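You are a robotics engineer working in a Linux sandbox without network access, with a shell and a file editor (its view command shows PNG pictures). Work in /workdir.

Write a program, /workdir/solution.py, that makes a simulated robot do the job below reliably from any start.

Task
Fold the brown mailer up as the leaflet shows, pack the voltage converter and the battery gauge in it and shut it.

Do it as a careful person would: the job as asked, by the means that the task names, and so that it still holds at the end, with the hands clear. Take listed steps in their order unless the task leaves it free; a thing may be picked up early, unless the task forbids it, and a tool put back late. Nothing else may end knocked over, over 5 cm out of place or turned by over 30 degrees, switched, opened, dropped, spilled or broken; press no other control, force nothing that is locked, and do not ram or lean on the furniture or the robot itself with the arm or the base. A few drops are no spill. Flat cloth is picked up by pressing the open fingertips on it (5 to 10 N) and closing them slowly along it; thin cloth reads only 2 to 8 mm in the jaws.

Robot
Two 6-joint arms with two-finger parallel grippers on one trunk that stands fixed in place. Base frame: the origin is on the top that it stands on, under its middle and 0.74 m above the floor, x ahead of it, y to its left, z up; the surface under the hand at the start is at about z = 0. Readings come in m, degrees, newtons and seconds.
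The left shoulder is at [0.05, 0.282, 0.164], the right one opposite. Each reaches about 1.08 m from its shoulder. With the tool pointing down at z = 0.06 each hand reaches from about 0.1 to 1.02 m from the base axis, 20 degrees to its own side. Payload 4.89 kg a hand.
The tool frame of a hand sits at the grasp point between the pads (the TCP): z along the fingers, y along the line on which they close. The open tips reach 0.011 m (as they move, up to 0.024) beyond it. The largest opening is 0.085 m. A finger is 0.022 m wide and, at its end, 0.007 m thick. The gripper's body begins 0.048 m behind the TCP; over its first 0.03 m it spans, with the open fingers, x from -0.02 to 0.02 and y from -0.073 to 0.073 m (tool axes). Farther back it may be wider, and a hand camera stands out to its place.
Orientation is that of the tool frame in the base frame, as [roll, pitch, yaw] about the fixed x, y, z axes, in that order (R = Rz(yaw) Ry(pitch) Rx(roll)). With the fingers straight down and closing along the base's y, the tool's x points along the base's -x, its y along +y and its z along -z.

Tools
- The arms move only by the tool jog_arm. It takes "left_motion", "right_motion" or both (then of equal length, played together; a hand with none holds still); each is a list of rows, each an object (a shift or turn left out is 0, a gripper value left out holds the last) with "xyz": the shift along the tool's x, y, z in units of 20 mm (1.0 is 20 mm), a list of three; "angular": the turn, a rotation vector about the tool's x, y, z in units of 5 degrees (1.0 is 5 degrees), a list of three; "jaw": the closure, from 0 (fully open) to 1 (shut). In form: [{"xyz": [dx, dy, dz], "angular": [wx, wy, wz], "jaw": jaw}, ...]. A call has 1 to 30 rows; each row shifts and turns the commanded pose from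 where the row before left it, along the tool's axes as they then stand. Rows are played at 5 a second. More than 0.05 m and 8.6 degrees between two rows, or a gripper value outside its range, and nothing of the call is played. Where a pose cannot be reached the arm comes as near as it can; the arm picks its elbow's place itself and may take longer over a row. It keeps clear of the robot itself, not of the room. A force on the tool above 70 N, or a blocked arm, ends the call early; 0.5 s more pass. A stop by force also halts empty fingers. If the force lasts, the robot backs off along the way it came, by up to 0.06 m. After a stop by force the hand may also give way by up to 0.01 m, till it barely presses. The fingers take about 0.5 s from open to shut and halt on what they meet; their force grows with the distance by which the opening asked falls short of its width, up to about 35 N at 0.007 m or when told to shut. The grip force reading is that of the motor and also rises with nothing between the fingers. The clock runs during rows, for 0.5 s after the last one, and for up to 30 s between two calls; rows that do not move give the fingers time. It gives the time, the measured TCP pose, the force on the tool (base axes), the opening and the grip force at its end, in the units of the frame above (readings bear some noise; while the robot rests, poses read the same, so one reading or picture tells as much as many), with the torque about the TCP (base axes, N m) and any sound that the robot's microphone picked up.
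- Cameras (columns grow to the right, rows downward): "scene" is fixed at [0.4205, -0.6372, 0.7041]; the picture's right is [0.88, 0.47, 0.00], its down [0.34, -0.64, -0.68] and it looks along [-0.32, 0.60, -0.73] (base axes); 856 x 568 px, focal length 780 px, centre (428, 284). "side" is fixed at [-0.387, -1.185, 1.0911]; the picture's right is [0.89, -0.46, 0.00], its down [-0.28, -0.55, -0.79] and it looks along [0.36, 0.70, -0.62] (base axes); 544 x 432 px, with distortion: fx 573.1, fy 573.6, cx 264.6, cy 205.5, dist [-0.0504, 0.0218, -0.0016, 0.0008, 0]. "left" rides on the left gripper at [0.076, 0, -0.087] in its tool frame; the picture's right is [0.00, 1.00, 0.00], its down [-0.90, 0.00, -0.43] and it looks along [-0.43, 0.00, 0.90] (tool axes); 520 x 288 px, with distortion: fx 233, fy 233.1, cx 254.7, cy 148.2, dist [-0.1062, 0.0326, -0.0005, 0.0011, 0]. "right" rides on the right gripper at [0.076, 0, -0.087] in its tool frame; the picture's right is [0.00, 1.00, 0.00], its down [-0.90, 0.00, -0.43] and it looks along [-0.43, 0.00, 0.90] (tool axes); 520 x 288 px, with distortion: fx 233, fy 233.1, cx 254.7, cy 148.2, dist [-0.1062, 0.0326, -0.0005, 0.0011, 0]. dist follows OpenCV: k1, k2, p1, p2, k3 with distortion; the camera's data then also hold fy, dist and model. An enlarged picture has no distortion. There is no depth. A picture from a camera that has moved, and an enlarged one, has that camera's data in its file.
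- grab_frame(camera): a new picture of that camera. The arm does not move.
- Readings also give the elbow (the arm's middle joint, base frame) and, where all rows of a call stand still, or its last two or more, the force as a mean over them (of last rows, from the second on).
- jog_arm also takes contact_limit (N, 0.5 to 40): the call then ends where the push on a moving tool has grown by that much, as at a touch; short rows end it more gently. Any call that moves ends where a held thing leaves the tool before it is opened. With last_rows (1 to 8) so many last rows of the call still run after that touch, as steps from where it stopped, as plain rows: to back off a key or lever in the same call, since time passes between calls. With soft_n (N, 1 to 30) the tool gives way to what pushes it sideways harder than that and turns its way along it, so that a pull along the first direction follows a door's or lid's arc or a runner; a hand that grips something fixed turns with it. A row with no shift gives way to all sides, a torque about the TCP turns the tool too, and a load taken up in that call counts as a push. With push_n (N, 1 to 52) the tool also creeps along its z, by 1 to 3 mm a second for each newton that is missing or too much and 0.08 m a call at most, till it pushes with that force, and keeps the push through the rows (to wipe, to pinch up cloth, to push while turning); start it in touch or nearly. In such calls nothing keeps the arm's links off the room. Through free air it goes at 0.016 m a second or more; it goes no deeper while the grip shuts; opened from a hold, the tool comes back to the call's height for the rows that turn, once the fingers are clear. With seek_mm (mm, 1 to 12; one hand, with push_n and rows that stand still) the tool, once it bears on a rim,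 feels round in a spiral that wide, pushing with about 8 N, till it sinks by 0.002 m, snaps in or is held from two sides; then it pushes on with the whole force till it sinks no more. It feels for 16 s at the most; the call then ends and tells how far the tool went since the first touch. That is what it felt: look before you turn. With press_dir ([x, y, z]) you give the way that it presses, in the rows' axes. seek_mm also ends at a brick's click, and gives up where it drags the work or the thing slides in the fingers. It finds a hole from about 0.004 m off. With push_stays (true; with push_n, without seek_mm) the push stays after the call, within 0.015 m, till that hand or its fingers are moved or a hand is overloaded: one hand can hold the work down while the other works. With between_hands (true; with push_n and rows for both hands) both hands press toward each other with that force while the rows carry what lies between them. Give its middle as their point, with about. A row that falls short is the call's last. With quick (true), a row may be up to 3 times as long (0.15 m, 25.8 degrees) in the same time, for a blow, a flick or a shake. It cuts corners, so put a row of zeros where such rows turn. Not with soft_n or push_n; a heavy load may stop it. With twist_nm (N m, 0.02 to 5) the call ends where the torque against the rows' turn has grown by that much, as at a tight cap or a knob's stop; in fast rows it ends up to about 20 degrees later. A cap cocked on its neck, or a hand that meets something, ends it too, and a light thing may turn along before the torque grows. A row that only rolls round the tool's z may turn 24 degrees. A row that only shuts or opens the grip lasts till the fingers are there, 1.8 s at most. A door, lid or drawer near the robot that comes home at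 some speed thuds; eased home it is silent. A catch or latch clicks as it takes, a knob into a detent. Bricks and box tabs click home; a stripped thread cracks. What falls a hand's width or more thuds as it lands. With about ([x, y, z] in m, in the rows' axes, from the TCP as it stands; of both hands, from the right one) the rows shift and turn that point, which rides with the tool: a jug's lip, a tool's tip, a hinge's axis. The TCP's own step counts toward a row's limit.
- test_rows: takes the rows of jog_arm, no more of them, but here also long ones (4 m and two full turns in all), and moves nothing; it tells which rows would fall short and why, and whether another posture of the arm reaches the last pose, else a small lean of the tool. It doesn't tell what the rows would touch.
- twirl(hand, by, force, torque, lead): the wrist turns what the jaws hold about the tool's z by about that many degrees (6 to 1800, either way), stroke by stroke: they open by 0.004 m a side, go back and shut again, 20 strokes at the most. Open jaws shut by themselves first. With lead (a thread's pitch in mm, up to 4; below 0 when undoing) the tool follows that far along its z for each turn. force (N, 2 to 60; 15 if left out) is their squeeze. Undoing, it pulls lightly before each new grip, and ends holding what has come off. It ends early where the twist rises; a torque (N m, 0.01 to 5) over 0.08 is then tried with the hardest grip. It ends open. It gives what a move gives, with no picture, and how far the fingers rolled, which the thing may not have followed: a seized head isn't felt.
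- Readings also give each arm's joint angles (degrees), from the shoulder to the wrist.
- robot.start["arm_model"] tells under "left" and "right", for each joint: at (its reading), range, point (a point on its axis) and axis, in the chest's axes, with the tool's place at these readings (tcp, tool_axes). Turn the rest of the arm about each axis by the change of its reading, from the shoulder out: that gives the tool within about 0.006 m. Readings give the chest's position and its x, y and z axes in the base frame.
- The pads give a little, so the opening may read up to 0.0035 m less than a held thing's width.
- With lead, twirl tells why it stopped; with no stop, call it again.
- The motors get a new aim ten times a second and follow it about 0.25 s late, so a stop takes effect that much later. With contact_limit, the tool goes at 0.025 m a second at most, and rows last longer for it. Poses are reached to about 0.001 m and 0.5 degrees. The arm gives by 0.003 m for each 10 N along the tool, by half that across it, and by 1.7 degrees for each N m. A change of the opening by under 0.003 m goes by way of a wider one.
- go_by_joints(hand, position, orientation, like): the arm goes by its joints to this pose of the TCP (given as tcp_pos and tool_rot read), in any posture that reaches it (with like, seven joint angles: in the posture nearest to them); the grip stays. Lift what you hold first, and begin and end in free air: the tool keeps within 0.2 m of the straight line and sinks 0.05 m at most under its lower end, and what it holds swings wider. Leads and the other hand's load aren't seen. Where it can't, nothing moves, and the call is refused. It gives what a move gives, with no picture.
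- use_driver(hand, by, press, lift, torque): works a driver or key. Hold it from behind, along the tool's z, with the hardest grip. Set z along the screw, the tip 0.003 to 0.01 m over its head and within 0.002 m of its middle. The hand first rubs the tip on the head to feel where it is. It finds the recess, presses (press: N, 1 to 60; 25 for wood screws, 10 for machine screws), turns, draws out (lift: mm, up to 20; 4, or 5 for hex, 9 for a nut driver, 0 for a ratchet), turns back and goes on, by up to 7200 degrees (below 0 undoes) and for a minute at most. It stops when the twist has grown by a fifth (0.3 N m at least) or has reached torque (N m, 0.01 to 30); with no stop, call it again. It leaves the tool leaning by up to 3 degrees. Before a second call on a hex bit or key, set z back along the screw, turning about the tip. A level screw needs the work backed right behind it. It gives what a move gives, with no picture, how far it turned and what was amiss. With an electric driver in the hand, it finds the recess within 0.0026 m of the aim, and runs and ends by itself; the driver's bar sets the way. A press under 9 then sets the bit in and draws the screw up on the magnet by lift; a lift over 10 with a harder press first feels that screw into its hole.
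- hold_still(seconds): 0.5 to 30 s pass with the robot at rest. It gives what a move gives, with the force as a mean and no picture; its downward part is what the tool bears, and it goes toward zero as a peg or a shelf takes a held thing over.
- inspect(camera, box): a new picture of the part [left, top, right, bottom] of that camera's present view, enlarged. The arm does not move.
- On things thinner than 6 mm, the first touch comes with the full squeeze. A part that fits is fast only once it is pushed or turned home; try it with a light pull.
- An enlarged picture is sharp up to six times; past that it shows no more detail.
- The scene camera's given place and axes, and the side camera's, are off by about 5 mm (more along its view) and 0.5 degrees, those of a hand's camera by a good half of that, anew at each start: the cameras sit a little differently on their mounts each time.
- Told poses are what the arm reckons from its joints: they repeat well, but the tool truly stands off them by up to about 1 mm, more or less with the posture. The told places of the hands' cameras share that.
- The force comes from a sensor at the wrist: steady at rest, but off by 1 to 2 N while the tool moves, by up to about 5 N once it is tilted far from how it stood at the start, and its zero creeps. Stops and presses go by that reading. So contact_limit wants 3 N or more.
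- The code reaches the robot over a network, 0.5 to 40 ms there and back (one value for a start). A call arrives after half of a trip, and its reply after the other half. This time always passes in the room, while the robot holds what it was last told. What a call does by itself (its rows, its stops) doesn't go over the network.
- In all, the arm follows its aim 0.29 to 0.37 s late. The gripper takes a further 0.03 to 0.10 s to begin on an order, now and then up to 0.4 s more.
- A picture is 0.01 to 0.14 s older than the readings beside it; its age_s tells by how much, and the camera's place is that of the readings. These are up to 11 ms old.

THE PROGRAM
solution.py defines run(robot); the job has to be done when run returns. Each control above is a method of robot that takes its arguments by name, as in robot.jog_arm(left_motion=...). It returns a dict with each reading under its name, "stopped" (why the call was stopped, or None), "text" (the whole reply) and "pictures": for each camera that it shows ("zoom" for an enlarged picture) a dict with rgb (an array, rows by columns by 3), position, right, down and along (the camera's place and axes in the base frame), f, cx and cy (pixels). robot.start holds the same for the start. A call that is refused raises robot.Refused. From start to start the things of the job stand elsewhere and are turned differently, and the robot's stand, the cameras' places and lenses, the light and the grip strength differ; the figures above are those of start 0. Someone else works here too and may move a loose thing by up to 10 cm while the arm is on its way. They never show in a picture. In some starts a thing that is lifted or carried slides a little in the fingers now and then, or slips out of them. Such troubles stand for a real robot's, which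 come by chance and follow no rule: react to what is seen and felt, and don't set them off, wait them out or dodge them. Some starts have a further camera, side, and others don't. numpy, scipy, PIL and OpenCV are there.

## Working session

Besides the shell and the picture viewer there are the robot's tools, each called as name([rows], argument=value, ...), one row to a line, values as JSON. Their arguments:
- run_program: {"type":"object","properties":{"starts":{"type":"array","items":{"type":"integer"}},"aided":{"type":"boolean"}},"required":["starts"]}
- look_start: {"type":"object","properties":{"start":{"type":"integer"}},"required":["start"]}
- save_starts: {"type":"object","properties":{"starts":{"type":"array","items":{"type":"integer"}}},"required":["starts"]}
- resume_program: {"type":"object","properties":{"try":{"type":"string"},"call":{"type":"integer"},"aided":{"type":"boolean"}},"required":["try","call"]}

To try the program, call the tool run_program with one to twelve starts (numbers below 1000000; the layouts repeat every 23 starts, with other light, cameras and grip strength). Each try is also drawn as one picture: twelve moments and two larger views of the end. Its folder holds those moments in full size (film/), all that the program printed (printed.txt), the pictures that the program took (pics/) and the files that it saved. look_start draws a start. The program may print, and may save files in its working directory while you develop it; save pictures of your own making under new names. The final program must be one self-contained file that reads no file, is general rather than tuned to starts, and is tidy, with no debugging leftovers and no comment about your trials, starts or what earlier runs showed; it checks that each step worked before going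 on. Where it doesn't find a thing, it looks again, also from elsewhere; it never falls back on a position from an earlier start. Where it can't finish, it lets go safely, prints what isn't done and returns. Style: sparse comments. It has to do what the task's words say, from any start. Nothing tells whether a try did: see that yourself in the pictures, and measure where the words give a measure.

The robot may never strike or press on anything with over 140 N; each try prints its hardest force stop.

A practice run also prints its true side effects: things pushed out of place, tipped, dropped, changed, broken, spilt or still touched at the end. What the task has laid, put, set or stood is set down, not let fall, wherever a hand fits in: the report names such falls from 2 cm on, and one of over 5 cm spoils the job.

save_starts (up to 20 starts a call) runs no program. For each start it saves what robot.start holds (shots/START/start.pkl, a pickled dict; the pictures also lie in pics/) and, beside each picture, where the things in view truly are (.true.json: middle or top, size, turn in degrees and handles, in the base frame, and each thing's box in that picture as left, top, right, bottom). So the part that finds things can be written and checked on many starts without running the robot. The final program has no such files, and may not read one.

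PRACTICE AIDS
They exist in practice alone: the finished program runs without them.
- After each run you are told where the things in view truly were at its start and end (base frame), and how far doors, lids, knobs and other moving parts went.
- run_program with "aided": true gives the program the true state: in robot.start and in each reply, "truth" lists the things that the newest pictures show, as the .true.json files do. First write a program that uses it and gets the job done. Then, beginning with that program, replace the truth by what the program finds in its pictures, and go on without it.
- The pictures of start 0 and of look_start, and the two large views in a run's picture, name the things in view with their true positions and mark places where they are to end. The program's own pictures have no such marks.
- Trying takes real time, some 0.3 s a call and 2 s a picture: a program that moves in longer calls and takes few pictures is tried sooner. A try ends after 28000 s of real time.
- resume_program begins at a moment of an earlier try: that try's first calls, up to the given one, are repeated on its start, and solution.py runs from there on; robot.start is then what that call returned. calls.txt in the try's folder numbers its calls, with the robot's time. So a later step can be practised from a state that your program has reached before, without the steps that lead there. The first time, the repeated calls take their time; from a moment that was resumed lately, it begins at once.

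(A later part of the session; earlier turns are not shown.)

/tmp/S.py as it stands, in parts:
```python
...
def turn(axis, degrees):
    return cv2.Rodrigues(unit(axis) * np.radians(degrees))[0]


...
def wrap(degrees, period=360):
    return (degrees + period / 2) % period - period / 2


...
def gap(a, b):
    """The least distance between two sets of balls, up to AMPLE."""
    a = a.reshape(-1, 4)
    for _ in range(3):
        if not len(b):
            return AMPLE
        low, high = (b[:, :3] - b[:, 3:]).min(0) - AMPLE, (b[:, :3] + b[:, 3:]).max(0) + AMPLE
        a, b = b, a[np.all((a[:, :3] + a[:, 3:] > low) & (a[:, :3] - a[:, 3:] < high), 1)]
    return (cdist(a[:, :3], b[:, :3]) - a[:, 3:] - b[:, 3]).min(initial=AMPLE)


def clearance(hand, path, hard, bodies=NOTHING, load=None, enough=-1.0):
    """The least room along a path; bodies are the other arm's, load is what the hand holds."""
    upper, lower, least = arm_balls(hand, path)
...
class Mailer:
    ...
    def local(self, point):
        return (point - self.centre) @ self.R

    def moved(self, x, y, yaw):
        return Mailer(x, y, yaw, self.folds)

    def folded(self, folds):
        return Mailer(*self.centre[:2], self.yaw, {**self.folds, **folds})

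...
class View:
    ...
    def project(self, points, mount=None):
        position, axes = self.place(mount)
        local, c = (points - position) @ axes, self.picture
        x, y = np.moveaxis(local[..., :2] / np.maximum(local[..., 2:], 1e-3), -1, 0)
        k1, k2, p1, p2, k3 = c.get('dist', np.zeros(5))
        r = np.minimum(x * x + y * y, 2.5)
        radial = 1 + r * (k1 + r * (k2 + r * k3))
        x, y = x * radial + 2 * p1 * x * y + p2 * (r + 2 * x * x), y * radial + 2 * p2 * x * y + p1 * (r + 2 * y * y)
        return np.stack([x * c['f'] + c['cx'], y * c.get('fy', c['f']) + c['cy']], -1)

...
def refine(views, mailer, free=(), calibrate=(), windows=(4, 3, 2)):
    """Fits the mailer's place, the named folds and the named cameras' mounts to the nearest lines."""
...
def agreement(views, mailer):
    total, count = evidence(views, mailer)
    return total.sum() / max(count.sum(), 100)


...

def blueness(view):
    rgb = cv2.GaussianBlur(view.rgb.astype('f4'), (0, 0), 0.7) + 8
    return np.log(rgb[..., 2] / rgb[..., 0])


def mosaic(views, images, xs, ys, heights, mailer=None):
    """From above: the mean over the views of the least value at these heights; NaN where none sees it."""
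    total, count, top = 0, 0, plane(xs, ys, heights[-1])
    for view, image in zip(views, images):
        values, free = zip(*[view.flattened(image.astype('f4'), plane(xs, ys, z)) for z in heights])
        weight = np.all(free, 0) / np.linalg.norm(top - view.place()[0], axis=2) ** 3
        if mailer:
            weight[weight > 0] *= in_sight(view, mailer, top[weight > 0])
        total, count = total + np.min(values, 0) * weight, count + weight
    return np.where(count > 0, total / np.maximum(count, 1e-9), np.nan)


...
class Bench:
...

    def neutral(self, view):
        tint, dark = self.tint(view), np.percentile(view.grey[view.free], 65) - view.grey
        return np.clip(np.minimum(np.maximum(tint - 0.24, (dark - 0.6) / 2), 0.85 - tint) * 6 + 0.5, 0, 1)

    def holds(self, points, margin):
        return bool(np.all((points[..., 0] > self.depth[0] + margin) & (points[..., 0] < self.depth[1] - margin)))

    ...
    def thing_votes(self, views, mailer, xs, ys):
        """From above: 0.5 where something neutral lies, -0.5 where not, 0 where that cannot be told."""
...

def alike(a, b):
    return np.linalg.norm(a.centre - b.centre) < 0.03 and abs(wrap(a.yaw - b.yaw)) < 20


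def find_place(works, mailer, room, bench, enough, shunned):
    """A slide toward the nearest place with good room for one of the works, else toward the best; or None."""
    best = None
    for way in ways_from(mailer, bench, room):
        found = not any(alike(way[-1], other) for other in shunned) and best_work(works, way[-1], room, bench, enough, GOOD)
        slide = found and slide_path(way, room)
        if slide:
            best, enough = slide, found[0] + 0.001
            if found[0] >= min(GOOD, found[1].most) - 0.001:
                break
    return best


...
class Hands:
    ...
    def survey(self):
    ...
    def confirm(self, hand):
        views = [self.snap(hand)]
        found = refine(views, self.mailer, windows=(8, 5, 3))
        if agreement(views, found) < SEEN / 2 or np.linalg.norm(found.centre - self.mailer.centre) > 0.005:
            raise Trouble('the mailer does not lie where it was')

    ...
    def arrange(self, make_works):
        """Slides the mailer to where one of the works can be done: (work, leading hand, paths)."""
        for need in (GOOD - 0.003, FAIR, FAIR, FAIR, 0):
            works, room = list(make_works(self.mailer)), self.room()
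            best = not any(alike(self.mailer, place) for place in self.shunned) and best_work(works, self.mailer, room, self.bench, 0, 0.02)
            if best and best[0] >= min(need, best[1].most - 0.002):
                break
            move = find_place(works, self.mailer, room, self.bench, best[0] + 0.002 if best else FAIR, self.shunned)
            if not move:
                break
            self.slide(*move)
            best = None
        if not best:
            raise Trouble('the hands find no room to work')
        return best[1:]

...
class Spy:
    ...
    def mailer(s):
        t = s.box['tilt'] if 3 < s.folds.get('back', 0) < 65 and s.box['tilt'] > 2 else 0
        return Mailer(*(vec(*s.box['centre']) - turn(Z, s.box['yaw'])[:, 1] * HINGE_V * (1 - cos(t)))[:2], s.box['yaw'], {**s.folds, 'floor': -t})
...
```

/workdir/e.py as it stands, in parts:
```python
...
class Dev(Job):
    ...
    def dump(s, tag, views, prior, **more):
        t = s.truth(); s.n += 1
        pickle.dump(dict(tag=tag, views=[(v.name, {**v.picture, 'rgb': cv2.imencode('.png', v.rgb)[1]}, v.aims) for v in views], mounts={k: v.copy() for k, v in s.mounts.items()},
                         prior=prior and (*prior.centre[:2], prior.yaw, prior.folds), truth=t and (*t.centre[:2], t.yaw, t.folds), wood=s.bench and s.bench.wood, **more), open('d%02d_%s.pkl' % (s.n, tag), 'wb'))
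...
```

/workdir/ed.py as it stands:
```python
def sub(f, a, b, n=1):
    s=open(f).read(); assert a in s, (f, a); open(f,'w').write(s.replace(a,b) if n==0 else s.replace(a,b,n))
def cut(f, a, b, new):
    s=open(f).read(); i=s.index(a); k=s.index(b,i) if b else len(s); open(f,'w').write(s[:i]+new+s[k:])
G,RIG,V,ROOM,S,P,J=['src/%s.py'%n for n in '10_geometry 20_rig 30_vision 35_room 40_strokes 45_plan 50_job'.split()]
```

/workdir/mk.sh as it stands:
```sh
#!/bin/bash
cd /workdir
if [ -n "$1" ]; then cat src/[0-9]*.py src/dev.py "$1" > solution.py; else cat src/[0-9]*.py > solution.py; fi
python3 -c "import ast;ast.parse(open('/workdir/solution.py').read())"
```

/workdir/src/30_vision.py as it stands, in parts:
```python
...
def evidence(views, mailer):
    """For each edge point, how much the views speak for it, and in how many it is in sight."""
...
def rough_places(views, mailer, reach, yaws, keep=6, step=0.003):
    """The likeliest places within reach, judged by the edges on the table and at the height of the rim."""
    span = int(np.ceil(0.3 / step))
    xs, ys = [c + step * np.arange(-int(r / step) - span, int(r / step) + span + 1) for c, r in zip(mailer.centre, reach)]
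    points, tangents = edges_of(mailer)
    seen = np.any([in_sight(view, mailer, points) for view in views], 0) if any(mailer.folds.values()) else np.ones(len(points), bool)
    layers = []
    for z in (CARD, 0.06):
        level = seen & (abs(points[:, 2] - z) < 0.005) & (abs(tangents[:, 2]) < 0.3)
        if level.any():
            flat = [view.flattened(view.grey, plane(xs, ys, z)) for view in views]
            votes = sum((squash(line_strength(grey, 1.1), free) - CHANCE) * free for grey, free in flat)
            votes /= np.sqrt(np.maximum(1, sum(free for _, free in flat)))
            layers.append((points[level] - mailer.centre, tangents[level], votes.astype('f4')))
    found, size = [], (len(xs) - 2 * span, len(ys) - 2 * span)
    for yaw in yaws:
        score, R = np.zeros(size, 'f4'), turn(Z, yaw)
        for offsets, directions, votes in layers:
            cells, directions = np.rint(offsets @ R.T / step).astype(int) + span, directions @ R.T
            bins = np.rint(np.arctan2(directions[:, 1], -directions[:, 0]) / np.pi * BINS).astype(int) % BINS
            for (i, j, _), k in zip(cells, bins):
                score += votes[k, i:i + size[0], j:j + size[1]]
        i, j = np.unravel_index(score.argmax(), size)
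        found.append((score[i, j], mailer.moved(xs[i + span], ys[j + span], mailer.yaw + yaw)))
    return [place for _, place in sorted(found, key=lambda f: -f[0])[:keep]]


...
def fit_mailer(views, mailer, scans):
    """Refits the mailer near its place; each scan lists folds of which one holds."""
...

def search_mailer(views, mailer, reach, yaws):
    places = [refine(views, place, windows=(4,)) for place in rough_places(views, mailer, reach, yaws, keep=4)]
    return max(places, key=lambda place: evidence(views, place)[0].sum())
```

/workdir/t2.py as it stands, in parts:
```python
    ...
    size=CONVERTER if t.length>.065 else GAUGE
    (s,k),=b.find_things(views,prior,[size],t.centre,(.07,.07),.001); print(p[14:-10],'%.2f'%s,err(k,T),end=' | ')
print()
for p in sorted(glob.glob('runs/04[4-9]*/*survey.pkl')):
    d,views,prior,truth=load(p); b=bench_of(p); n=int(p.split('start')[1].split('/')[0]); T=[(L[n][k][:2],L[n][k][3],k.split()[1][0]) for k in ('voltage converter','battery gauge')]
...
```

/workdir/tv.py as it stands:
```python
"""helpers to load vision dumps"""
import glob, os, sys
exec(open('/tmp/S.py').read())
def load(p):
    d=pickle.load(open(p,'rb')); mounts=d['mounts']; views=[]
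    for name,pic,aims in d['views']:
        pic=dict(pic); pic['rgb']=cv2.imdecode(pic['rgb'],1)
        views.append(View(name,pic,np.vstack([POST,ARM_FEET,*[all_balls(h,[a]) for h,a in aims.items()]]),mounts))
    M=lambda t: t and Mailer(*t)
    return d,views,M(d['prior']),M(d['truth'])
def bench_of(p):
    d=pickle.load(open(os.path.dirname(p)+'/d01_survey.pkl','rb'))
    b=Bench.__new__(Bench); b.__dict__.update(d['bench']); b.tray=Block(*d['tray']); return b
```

```bash
cd /workdir; python3 - <<'EOF'
from ed import *
sub(V,"x, y = np.moveaxis(local[..., :2] / np.maximum(local[..., 2:], 1e-3), -1, 0)","depth = np.maximum(local[..., 2], np.hypot(local[..., 0], local[..., 1]) / 5 + 1e-6)\n        x, y = local[..., 0] / depth, local[..., 1] / depth")
sub(ROOM,"np.percentile(view.grey[view.free], 65)","np.percentile(view.grey, 70)")
EOF
./mk.sh e0.py; cp solution.py /tmp/S.py; sed -i "s#runs/04\[4-9\]\*/\*survey#runs/04[79]*/*survey#; s/print(p\[14:-10\],'%.2f'%s,err(k,T),end=' | ')/print('%.2f'%s,end=' ')/" t2.py; python3 t2.py
```

```text
0.89 0.81 0.66 0.89 0.84 0.50 0.50 0.49 0.49 0.49 0.77 0.77 0.82 0.82 0.83 0.80 0.72 0.68 0.67 0.70 
049_start0 0.72 cc(-5 0 0) 0.74 gg(3 -0 1) | 049_start13 0.83 cc(-0 -2 -1) 0.74 gg(-2 -2 -2) | 049_start20 0.80 cc(-1 -0 -1) 0.73 gg(1 2 -1) | 049_start3 0.83 cc(-3 -0 2) 0.78 gg(2 0 -1) | 049_start5 0.75 cc(-4 3 1) 0.78 gg(2 -1 -1) | 049_start6 0.79 cc(-4 -3 1) 0.71 gg(-1 -2 -4) | 1.2946813106536865
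runs/049_start5/d28_locate.pkl [(0.51, array([-22.,  14.])), (0.45, array([27., 16.]))]
runs/049_start0/d31_locate.pkl [(0.34, array([-72.,  24.])), (0.34, array([-68., -44.]))]
runs/049_start6/d45_locate.pkl [(0.46, array([ 68., -17.])), (0.37, array([-57., -38.]))]
runs/049_start20/d34_locate.pkl [(0.65, array([24.,  4.])), (0.4, array([-77., -20.]))]
```

View /workdir/v.png

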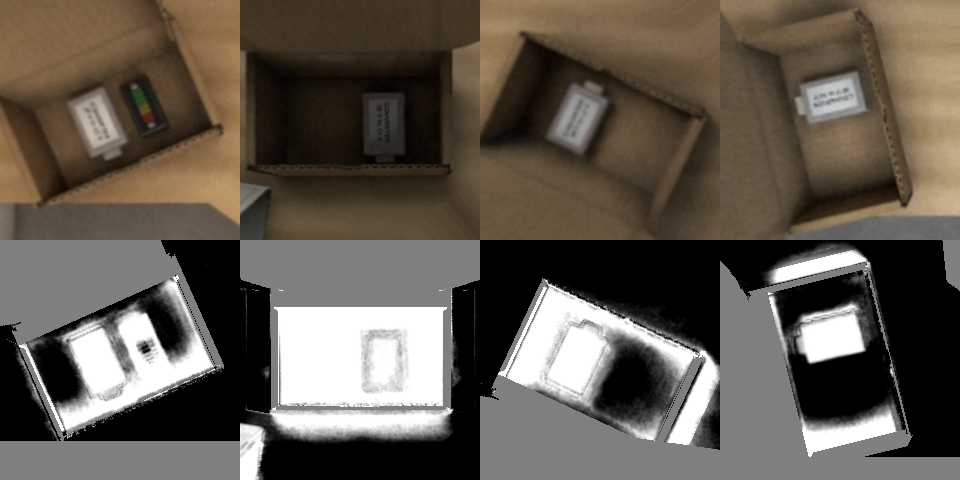

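```bash
cd /workdir; python3 - <<'EOF'
from ed import *
cut(ROOM,"    def neutral(self, view):","    def holds(",'''    def neutral(self, view):
        tint = self.tint(view)
        return np.clip(np.minimum(tint - 0.24, 0.85 - tint) * 6 + 0.5, 0, 1)

''')
EOF
./mk.sh e0.py; cp solution.py /tmp/S.py; python3 t2.py
```

```text
0.80 0.81 0.42 0.77 0.83 0.24 0.23 0.23 0.23 0.22 0.88 0.88 0.62 0.61 0.83 0.59 0.60 0.68 0.67 0.74 
049_start0 0.74 cc(-7 0 0) 0.61 gg(-1 -1 -2) | 049_start13 0.83 cc(-0 -2 -1) 0.50 gg(-2 0 -5) | 049_start20 0.80 cc(-3 -0 -1) 0.37 gg(-1 2 2) | 049_start3 0.84 cc(-5 -1 2) 0.47 gg(2 0 -1) | 049_start5 0.75 cc(-4 3 1) 0.48 gg(-0 0 -1) | 049_start6 0.79 cc(-4 -3 1) 0.52 gg(-2 1 -1) | 1.5821642875671387
runs/049_start5/d28_locate.pkl [(0.86, array([-21.,   7.])), (0.49, array([28.,  3.]))]
runs/049_start0/d31_locate.pkl [(0.73, array([24., -2.])), (0.19, array([-56.,  72.]))]
runs/049_start6/d45_locate.pkl [(0.87, array([23.,  8.])), (0.17, array([ 6., 71.]))]
runs/049_start20/d34_locate.pkl [(0.86, array([24.,  4.])), (0.2, array([61., 69.]))]
```

View /workdir/v.png

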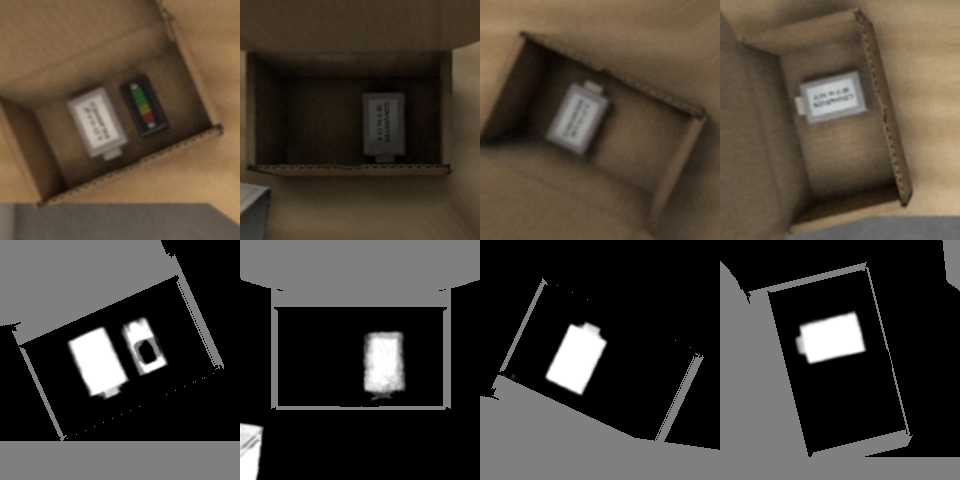

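```bash
cd /workdir; python3 - <<'EOF'
from ed import *
cut(ROOM,"def blueness(view):","def mosaic(",'''def blueness(view, channel=2):
    rgb = cv2.GaussianBlur(view.rgb.astype('f4'), (0, 0), 0.7) + 8
    return np.log(rgb[..., channel] / rgb[..., 0])


''')
cut(ROOM,"    def neutral(self, view):","    def holds(",'''    def neutral(self, view):
        """How much each pixel looks like the things' grey and black, or like the gauge's green and red."""
        tint, green = self.tint(view), blueness(view, 1) - 0.4 * blueness(view)
        odd = abs(green - np.median(green)) - 0.13
        return np.clip(np.minimum(np.maximum(tint - 0.2, odd), 0.85 - tint) * 7 + 0.5, 0, 1)

''')
EOF
./mk.sh e0.py; cp solution.py /tmp/S.py; cat >> t2.py <<'EOF'
tiles=[]
for p in sorted(glob.glob('runs/049*/*survey.pkl')):
    d,views,prior,truth=load(p); b=bench_of(p); xs,ys=np.arange(-.15,.45,.002),np.arange(-.42,.42,.002)
    tiles.append(((b.thing_votes(views,prior,xs,ys)+.5)*255).astype('u1'))
cv2.imwrite('v.png',np.vstack([np.hstack(tiles[:3]),np.hstack(tiles[3:])]))
EOF
python3 t2.py
```

```text
0.84 0.81 0.48 0.80 0.85 0.32 0.31 0.31 0.31 0.30 0.87 0.87 0.78 0.77 0.83 0.77 0.78 0.68 0.68 0.82 
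049_start0 0.74 cc(-7 0 0) 0.70 gg(-1 -1 1) | 049_start13 0.82 cc(-0 -2 -1) 0.65 gg(-2 0 -2) | 049_start20 0.82 cc(-3 -0 -1) 0.53 gg(1 2 5) | 049_start3 0.85 cc(-5 -1 2) 0.61 gg(-0 0 -1) | 049_start5 0.76 cc(-4 3 1) 0.64 gg(-0 0 -1) | 049_start6 0.79 cc(-4 -3 1) 0.68 gg(-2 1 -1) | 1.3475356101989746
runs/049_start5/d28_locate.pkl [(0.87, array([-21.,   7.])), (0.68, array([27.,  6.]))]
runs/049_start0/d31_locate.pkl [(0.79, array([24., -2.])), (0.2, array([-60.,  68.]))]
runs/049_start6/d45_locate.pkl [(0.86, array([23.,  8.])), (0.17, array([ 6., 71.]))]
runs/049_start20/d34_locate.pkl [(0.88, array([24.,  4.])), (0.2, array([61., 69.]))]
```

View /workdir/v.png

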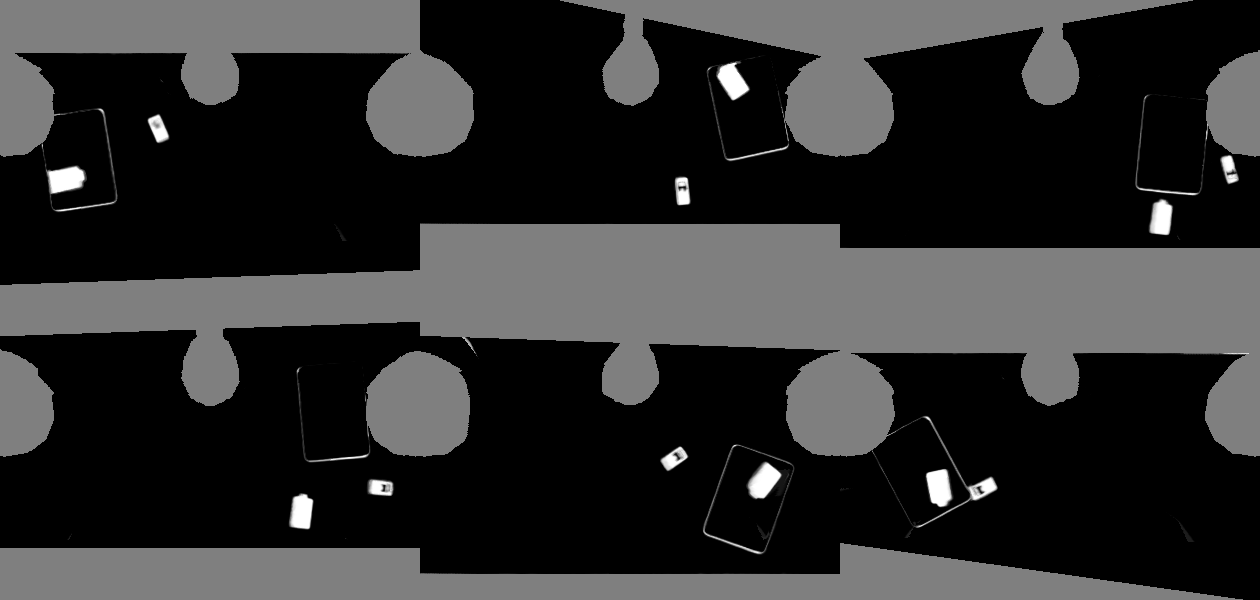

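```bash
cd /workdir; cat > t.py <<'EOF'
from tv import *
rng=np.random.default_rng(int(sys.argv[1])); good=[];bad=[]
def off(m):
    d=turn(Z,rng.uniform(0,360))@X*rng.uniform(.015,.1); return m.moved(*(m.centre+d)[:2],m.yaw+rng.choice([0,rng.uniform(-25,25)]))
P=sorted(glob.glob('runs/049*/*confirm.pkl'))[int(sys.argv[1])::2]
for p in P:
    d,views,prior,truth=load(p)
    if np.linalg.norm(prior.centre-truth.centre)>.005: continue
    def c(m):
        f=refine(views,m,windows=(8,5,3)); return agreement(views,f),np.linalg.norm(f.centre-m.centre)*1000,agreement(views,m)
    good.append(c(prior))
    for k in range(5): bad.append(c(off(prior)))
pickle.dump((good,bad),open('/tmp/c%s.pkl'%sys.argv[1],'wb'))
EOF
export OMP_NUM_THREADS=1; python3 t.py 0 & python3 t.py 1; wait; python3 - <<'EOF'
import pickle,numpy as np
np.set_printoptions(precision=2,suppress=True,linewidth=200)
G,B=[np.array(sum((pickle.load(open('/tmp/c%d.pkl'%i,'rb'))[k] for i in (0,1)),[])) for k in (0,1)]
print(len(G),len(B)); print('good agree',np.sort(G[:,0])[:12],'shift',np.sort(G[:,1])[::-1][:10],'raw',np.sort(G[:,2])[:10])
b=B[B[:,1]<6]; print('bad with small shift',len(b),np.sort(b[:,0])[::-1][:20]); print('bad all',np.sort(B[:,0])[::-1][:15])
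EOF
```

```text
67 335
good agree [0.16 0.2  0.23 0.24 0.24 0.24 0.25 0.29 0.29 0.29 0.3  0.3 ] shift [3.35 2.99 2.96 2.82 2.82 2.79 2.72 2.61 2.56 2.46] raw [0.14 0.2  0.21 0.22 0.23 0.23 0.24 0.24 0.24 0.26]
bad with small shift 275 [0.29 0.29 0.29 0.28 0.26 0.26 0.26 0.25 0.24 0.23 0.2  0.2  0.2  0.19 0.18 0.17 0.16 0.13 0.12 0.11]
bad all [0.31 0.29 0.29 0.29 0.28 0.28 0.28 0.26 0.26 0.26 0.25 0.25 0.24 0.24 0.24]
```

```bash
cd /workdir; python3 - <<'EOF'
from ed import *
cut(V,"def search_mailer(","\0",'''def search_mailer(views, mailer, reach, yaws):
    places = [refine(views, place, windows=(4,)) for place in rough_places(views, mailer, reach, yaws, keep=4)]
    return max(places, key=lambda place: evidence(views, place)[0].sum())


def find_mailer(views, mailer, scans=()):
    """Fits the mailer where it was and, in case it has been moved, where else it seems to be; returns the better."""
    near = fit_mailer(views, mailer, scans)
    other = search_mailer(views, near, (0.125, 0.125), np.arange(-180, 180, 3))
    if np.linalg.norm(other.centre - near.centre) < 0.003 and abs(wrap(other.yaw - near.yaw)) < 2:
        return near
    far = fit_mailer(views, mailer.moved(*other.centre[:2], other.yaw), scans)
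    return far if evidence(views, far)[0].sum() > 1.15 * evidence(views, near)[0].sum() else near
''') if 0 else None
s=open('src/30_vision.py').read().rstrip('\n')+'''


def find_mailer(views, mailer, scans=()):
    """Fits the mailer where it was and, in case it has been moved, where else it seems to be; returns the better."""
    near = fit_mailer(views, mailer, scans)
    other = search_mailer(views, near, (0.125, 0.125), np.arange(-180, 180, 3))
    if np.linalg.norm(other.centre - near.centre) < 0.003 and abs(wrap(other.yaw - near.yaw)) < 2:
        return near
    far = fit_mailer(views, mailer.moved(*other.centre[:2], other.yaw), scans)
    return far if evidence(views, far)[0].sum() > 1.15 * evidence(views, near)[0].sum() else near
'''
open('src/30_vision.py','w').write(s)
EOF
./mk.sh e0.py; cp solution.py /tmp/S.py; cat > t.py <<'EOF'
from tv import *
rng=np.random.default_rng(int(sys.argv[1])); kind=sys.argv[2]; R=[]
def off(m):
    d=turn(Z,rng.uniform(0,360))@X*rng.uniform(.015,.1); return m.moved(*(m.centre+d)[:2],m.yaw+rng.choice([0,rng.uniform(-25,25)]))
P=sorted(glob.glob('runs/049*/*%s.pkl'%kind))[int(sys.argv[1])::int(sys.argv[3])]
for p in P:
    d,views,prior,truth=load(p)
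    if np.linalg.norm(prior.centre-truth.centre)>.012: continue
    for k in range(2):
        m=off(prior) if k else prior; t0=time.process_time(); f=find_mailer(views,m,d.get('scans',()))
        e=np.linalg.norm(f.centre-truth.centre)*1000; a=agreement(views,f); R.append((k,e,a,time.process_time()-t0))
        if e>4 or abs(wrap(f.yaw-truth.yaw))>2.5 or a<.18: print(p[14:-4],k,'err %.0f %.0f agree %.2f true %.2f moved %.0f'%(e,wrap(f.yaw-truth.yaw),a,agreement(views,truth),1000*np.linalg.norm(f.centre-m.centre)),len(views))
R=np.array(R); print(kind,len(R),'cpu',R[:,3].mean().round(1))
EOF
export OMP_NUM_THREADS=1; timeout 560 python3 t.py 0 confirm 1 & timeout 560 python3 t.py 1 locate 2; wait
```

```text
0/d09_confirm 1 err 63 -180 agree 0.13 true 0.32 moved 132 1
0/d15_confirm 1 err 32 0 agree 0.28 true 0.24 moved 48 1
0/d18_confirm 1 err 33 0 agree 0.27 true 0.34 moved 90 1
0/d20_confirm 1 err 45 180 agree 0.08 true 0.29 moved 107 1
0/d25_confirm 0 err 2 179 agree 0.43 true 0.38 moved 4 1
0/d25_confirm 1 err 4 -1 agree 0.37 true 0.38 moved 79 1
13/d05_confirm 1 err 1 180 agree 0.30 true 0.31 moved 63 1
13/d17_confirm 1 err 7 -0 agree 0.31 true 0.34 moved 32 1
13/d20_confirm 1 err 29 -179 agree 0.20 true 0.33 moved 57 1
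20/d02_confirm 0 err 90 -57 agree 0.10 true 0.15 moved 90 1
20/d02_confirm 1 err 35 -150 agree 0.09 true 0.15 moved 120 1
20/d15_confirm 1 err 6 -0 agree 0.37 true 0.34 moved 17 1
3/d07_confirm 1 err 2 180 agree 0.32 true 0.33 moved 85 1
3/d09_confirm 0 err 4 1 agree 0.34 true 0.38 moved 2 1
3/d24_confirm 1 err 22 180 agree 0.23 true 0.31 moved 40 1
5/d07_confirm 1 err 1 180 agree 0.33 true 0.34 moved 61 1
5/d33_confirm 1 err 10 -176 agree 0.16 true 0.37 moved 68 1
5/d37_confirm 1 err 55 173 agree 0.21 true 0.36 moved 128 1
5/d39_confirm 1 err 50 90 agree 0.16 true 0.40 moved 56 1
6/d03_confirm 1 err 0 -180 agree 0.33 true 0.32 moved 71 1
6/d05_confirm 1 err 1 180 agree 0.23 true 0.23 moved 93 1
6/d07_confirm 1 err 2 -180 agree 0.24 true 0.21 moved 30 1
6/d09_confirm 1 err 2 180 agree 0.25 true 0.23 moved 99 1
6/d11_confirm 1 err 2 -179 agree 0.21 true 0.23 moved 82 1
6/d13_confirm 1 err 2 -179 agree 0.18 true 0.20 moved 32 1
6/d31_confirm 1 err 8 -1 agree 0.29 true 0.36 moved 34 1
confirm 134 cpu 1.0
0/d14_locate 1 err 14 -1 agree 0.10 true 0.21 moved 75 2
13/d19_locate 1 err 18 180 agree 0.31 true 0.36 moved 73 1
3/d27_locate 1 err 1 179 agree 0.30 true 0.38 moved 70 2
3/d29_locate 1 err 24 175 agree 0.16 true 0.37 moved 58 2
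5/d16_locate 1 err 0 180 agree 0.29 true 0.33 moved 65 2
5/d32_locate 1 err 7 180 agree 0.27 true 0.38 moved 81 2
5/d36_locate 1 err 11 -180 agree 0.33 true 0.39 moved 84 2
6/d29_locate 1 err 65 0 agree 0.14 true 0.30 moved 31 1
6/d35_locate 1 err 10 180 agree 0.26 true 0.32 moved 57 2
6/d40_locate 1 err 10 -180 agree 0.27 true 0.33 moved 56 2
6/d43_locate 1 err 13 180 agree 0.26 true 0.32 moved 93 2
6/d45_locate 1 err 13 -180 agree 0.26 true 0.32 moved 59 2
locate 100 cpu 1.9
```

```bash
cd /workdir; python3 - <<'EOF'
from ed import *
sub(V,"""        i, j = np.unravel_index(score.argmax(), size)
        found.append((score[i, j], mailer.moved(xs[i + span], ys[j + span], mailer.yaw + yaw)))
    return [place for _, place in sorted(found, key=lambda f: -f[0])[:keep]]
""","""        for _ in range(3):
            i, j = np.unravel_index(score.argmax(), size)
            found.append((score[i, j], mailer.moved(xs[i + span], ys[j + span], mailer.yaw + yaw)))
            score[max(0, i - 3):i + 4, max(0, j - 3):j + 4] = -np.inf
    places = []
    for _, place in sorted(found, key=lambda f: -f[0]):
        if len(places) < keep and not any(place.near(other, 0.008, 8) for other in places):
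            places.append(place)
    return places
""")
sub(V,"rough_places(views, mailer, reach, yaws, keep=4)","rough_places(views, mailer, reach, yaws)")
s=open('src/30_vision.py').read(); s=s[:s.index('def find_mailer')]+'''def find_mailer(views, mailer, scans=(), swing=45):
    """Fits the mailer where it was and, in case it has been moved, where else it seems to be; returns the better."""
    near = fit_mailer(views, mailer, scans)
    other = search_mailer(views, near, (0.125, 0.125), np.arange(-swing, swing + 1, 3))
    if other.near(near, 0.003, 2):
        return near
    far = fit_mailer(views, mailer.moved(*other.centre[:2], other.yaw), scans)
    better = evidence(views, far)[0].sum() > 1.1 * evidence(views, near)[0].sum() and agreement(views, far) > agreement(views, near)
    return far if better else near
'''
open('src/30_vision.py','w').write(s)
sub(G,"    def folded(self, folds):","""    def near(self, other, distance, degrees):
        return np.linalg.norm(self.centre - other.centre) < distance and abs(wrap(self.yaw - other.yaw)) < degrees

    def folded(self, folds):""")
cut(P,"def alike(a, b):","def find_place","")
sub(P,"alike(way[-1], other)","way[-1].near(other, 0.03, 20)")
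sub(J,"alike(self.mailer, place)","self.mailer.near(place, 0.03, 20)")
EOF
./mk.sh e0.py; cp solution.py /tmp/S.py; export OMP_NUM_THREADS=1; timeout 560 python3 t.py 0 confirm 1 & timeout 560 python3 t.py 1 locate 2; wait
```

```text
0/d25_confirm 1 err 4 -1 agree 0.37 true 0.38 moved 79 1
13/d17_confirm 1 err 7 -0 agree 0.31 true 0.34 moved 32 1
20/d02_confirm 0 err 2 0 agree 0.16 true 0.15 moved 2 1
20/d02_confirm 1 err 2 0 agree 0.16 true 0.15 moved 92 1
20/d15_confirm 1 err 8 0 agree 0.33 true 0.34 moved 20 1
3/d09_confirm 0 err 4 1 agree 0.34 true 0.38 moved 2 1
5/d37_confirm 1 err 3 3 agree 0.29 true 0.36 moved 70 1
5/d39_confirm 1 err 59 26 agree 0.21 true 0.40 moved 125 1
6/d13_confirm 1 err 2 1 agree 0.17 true 0.20 moved 32 1
6/d31_confirm 1 err 8 -1 agree 0.29 true 0.36 moved 34 1
confirm 134 cpu 0.9
0/d14_locate 1 err 14 -1 agree 0.10 true 0.21 moved 75 2
6/d29_locate 1 err 65 0 agree 0.14 true 0.30 moved 31 1
6/d35_locate 1 err 5 -0 agree 0.29 true 0.32 moved 62 2
6/d43_locate 1 err 5 -0 agree 0.30 true 0.32 moved 100 2
locate 100 cpu 1.7
```

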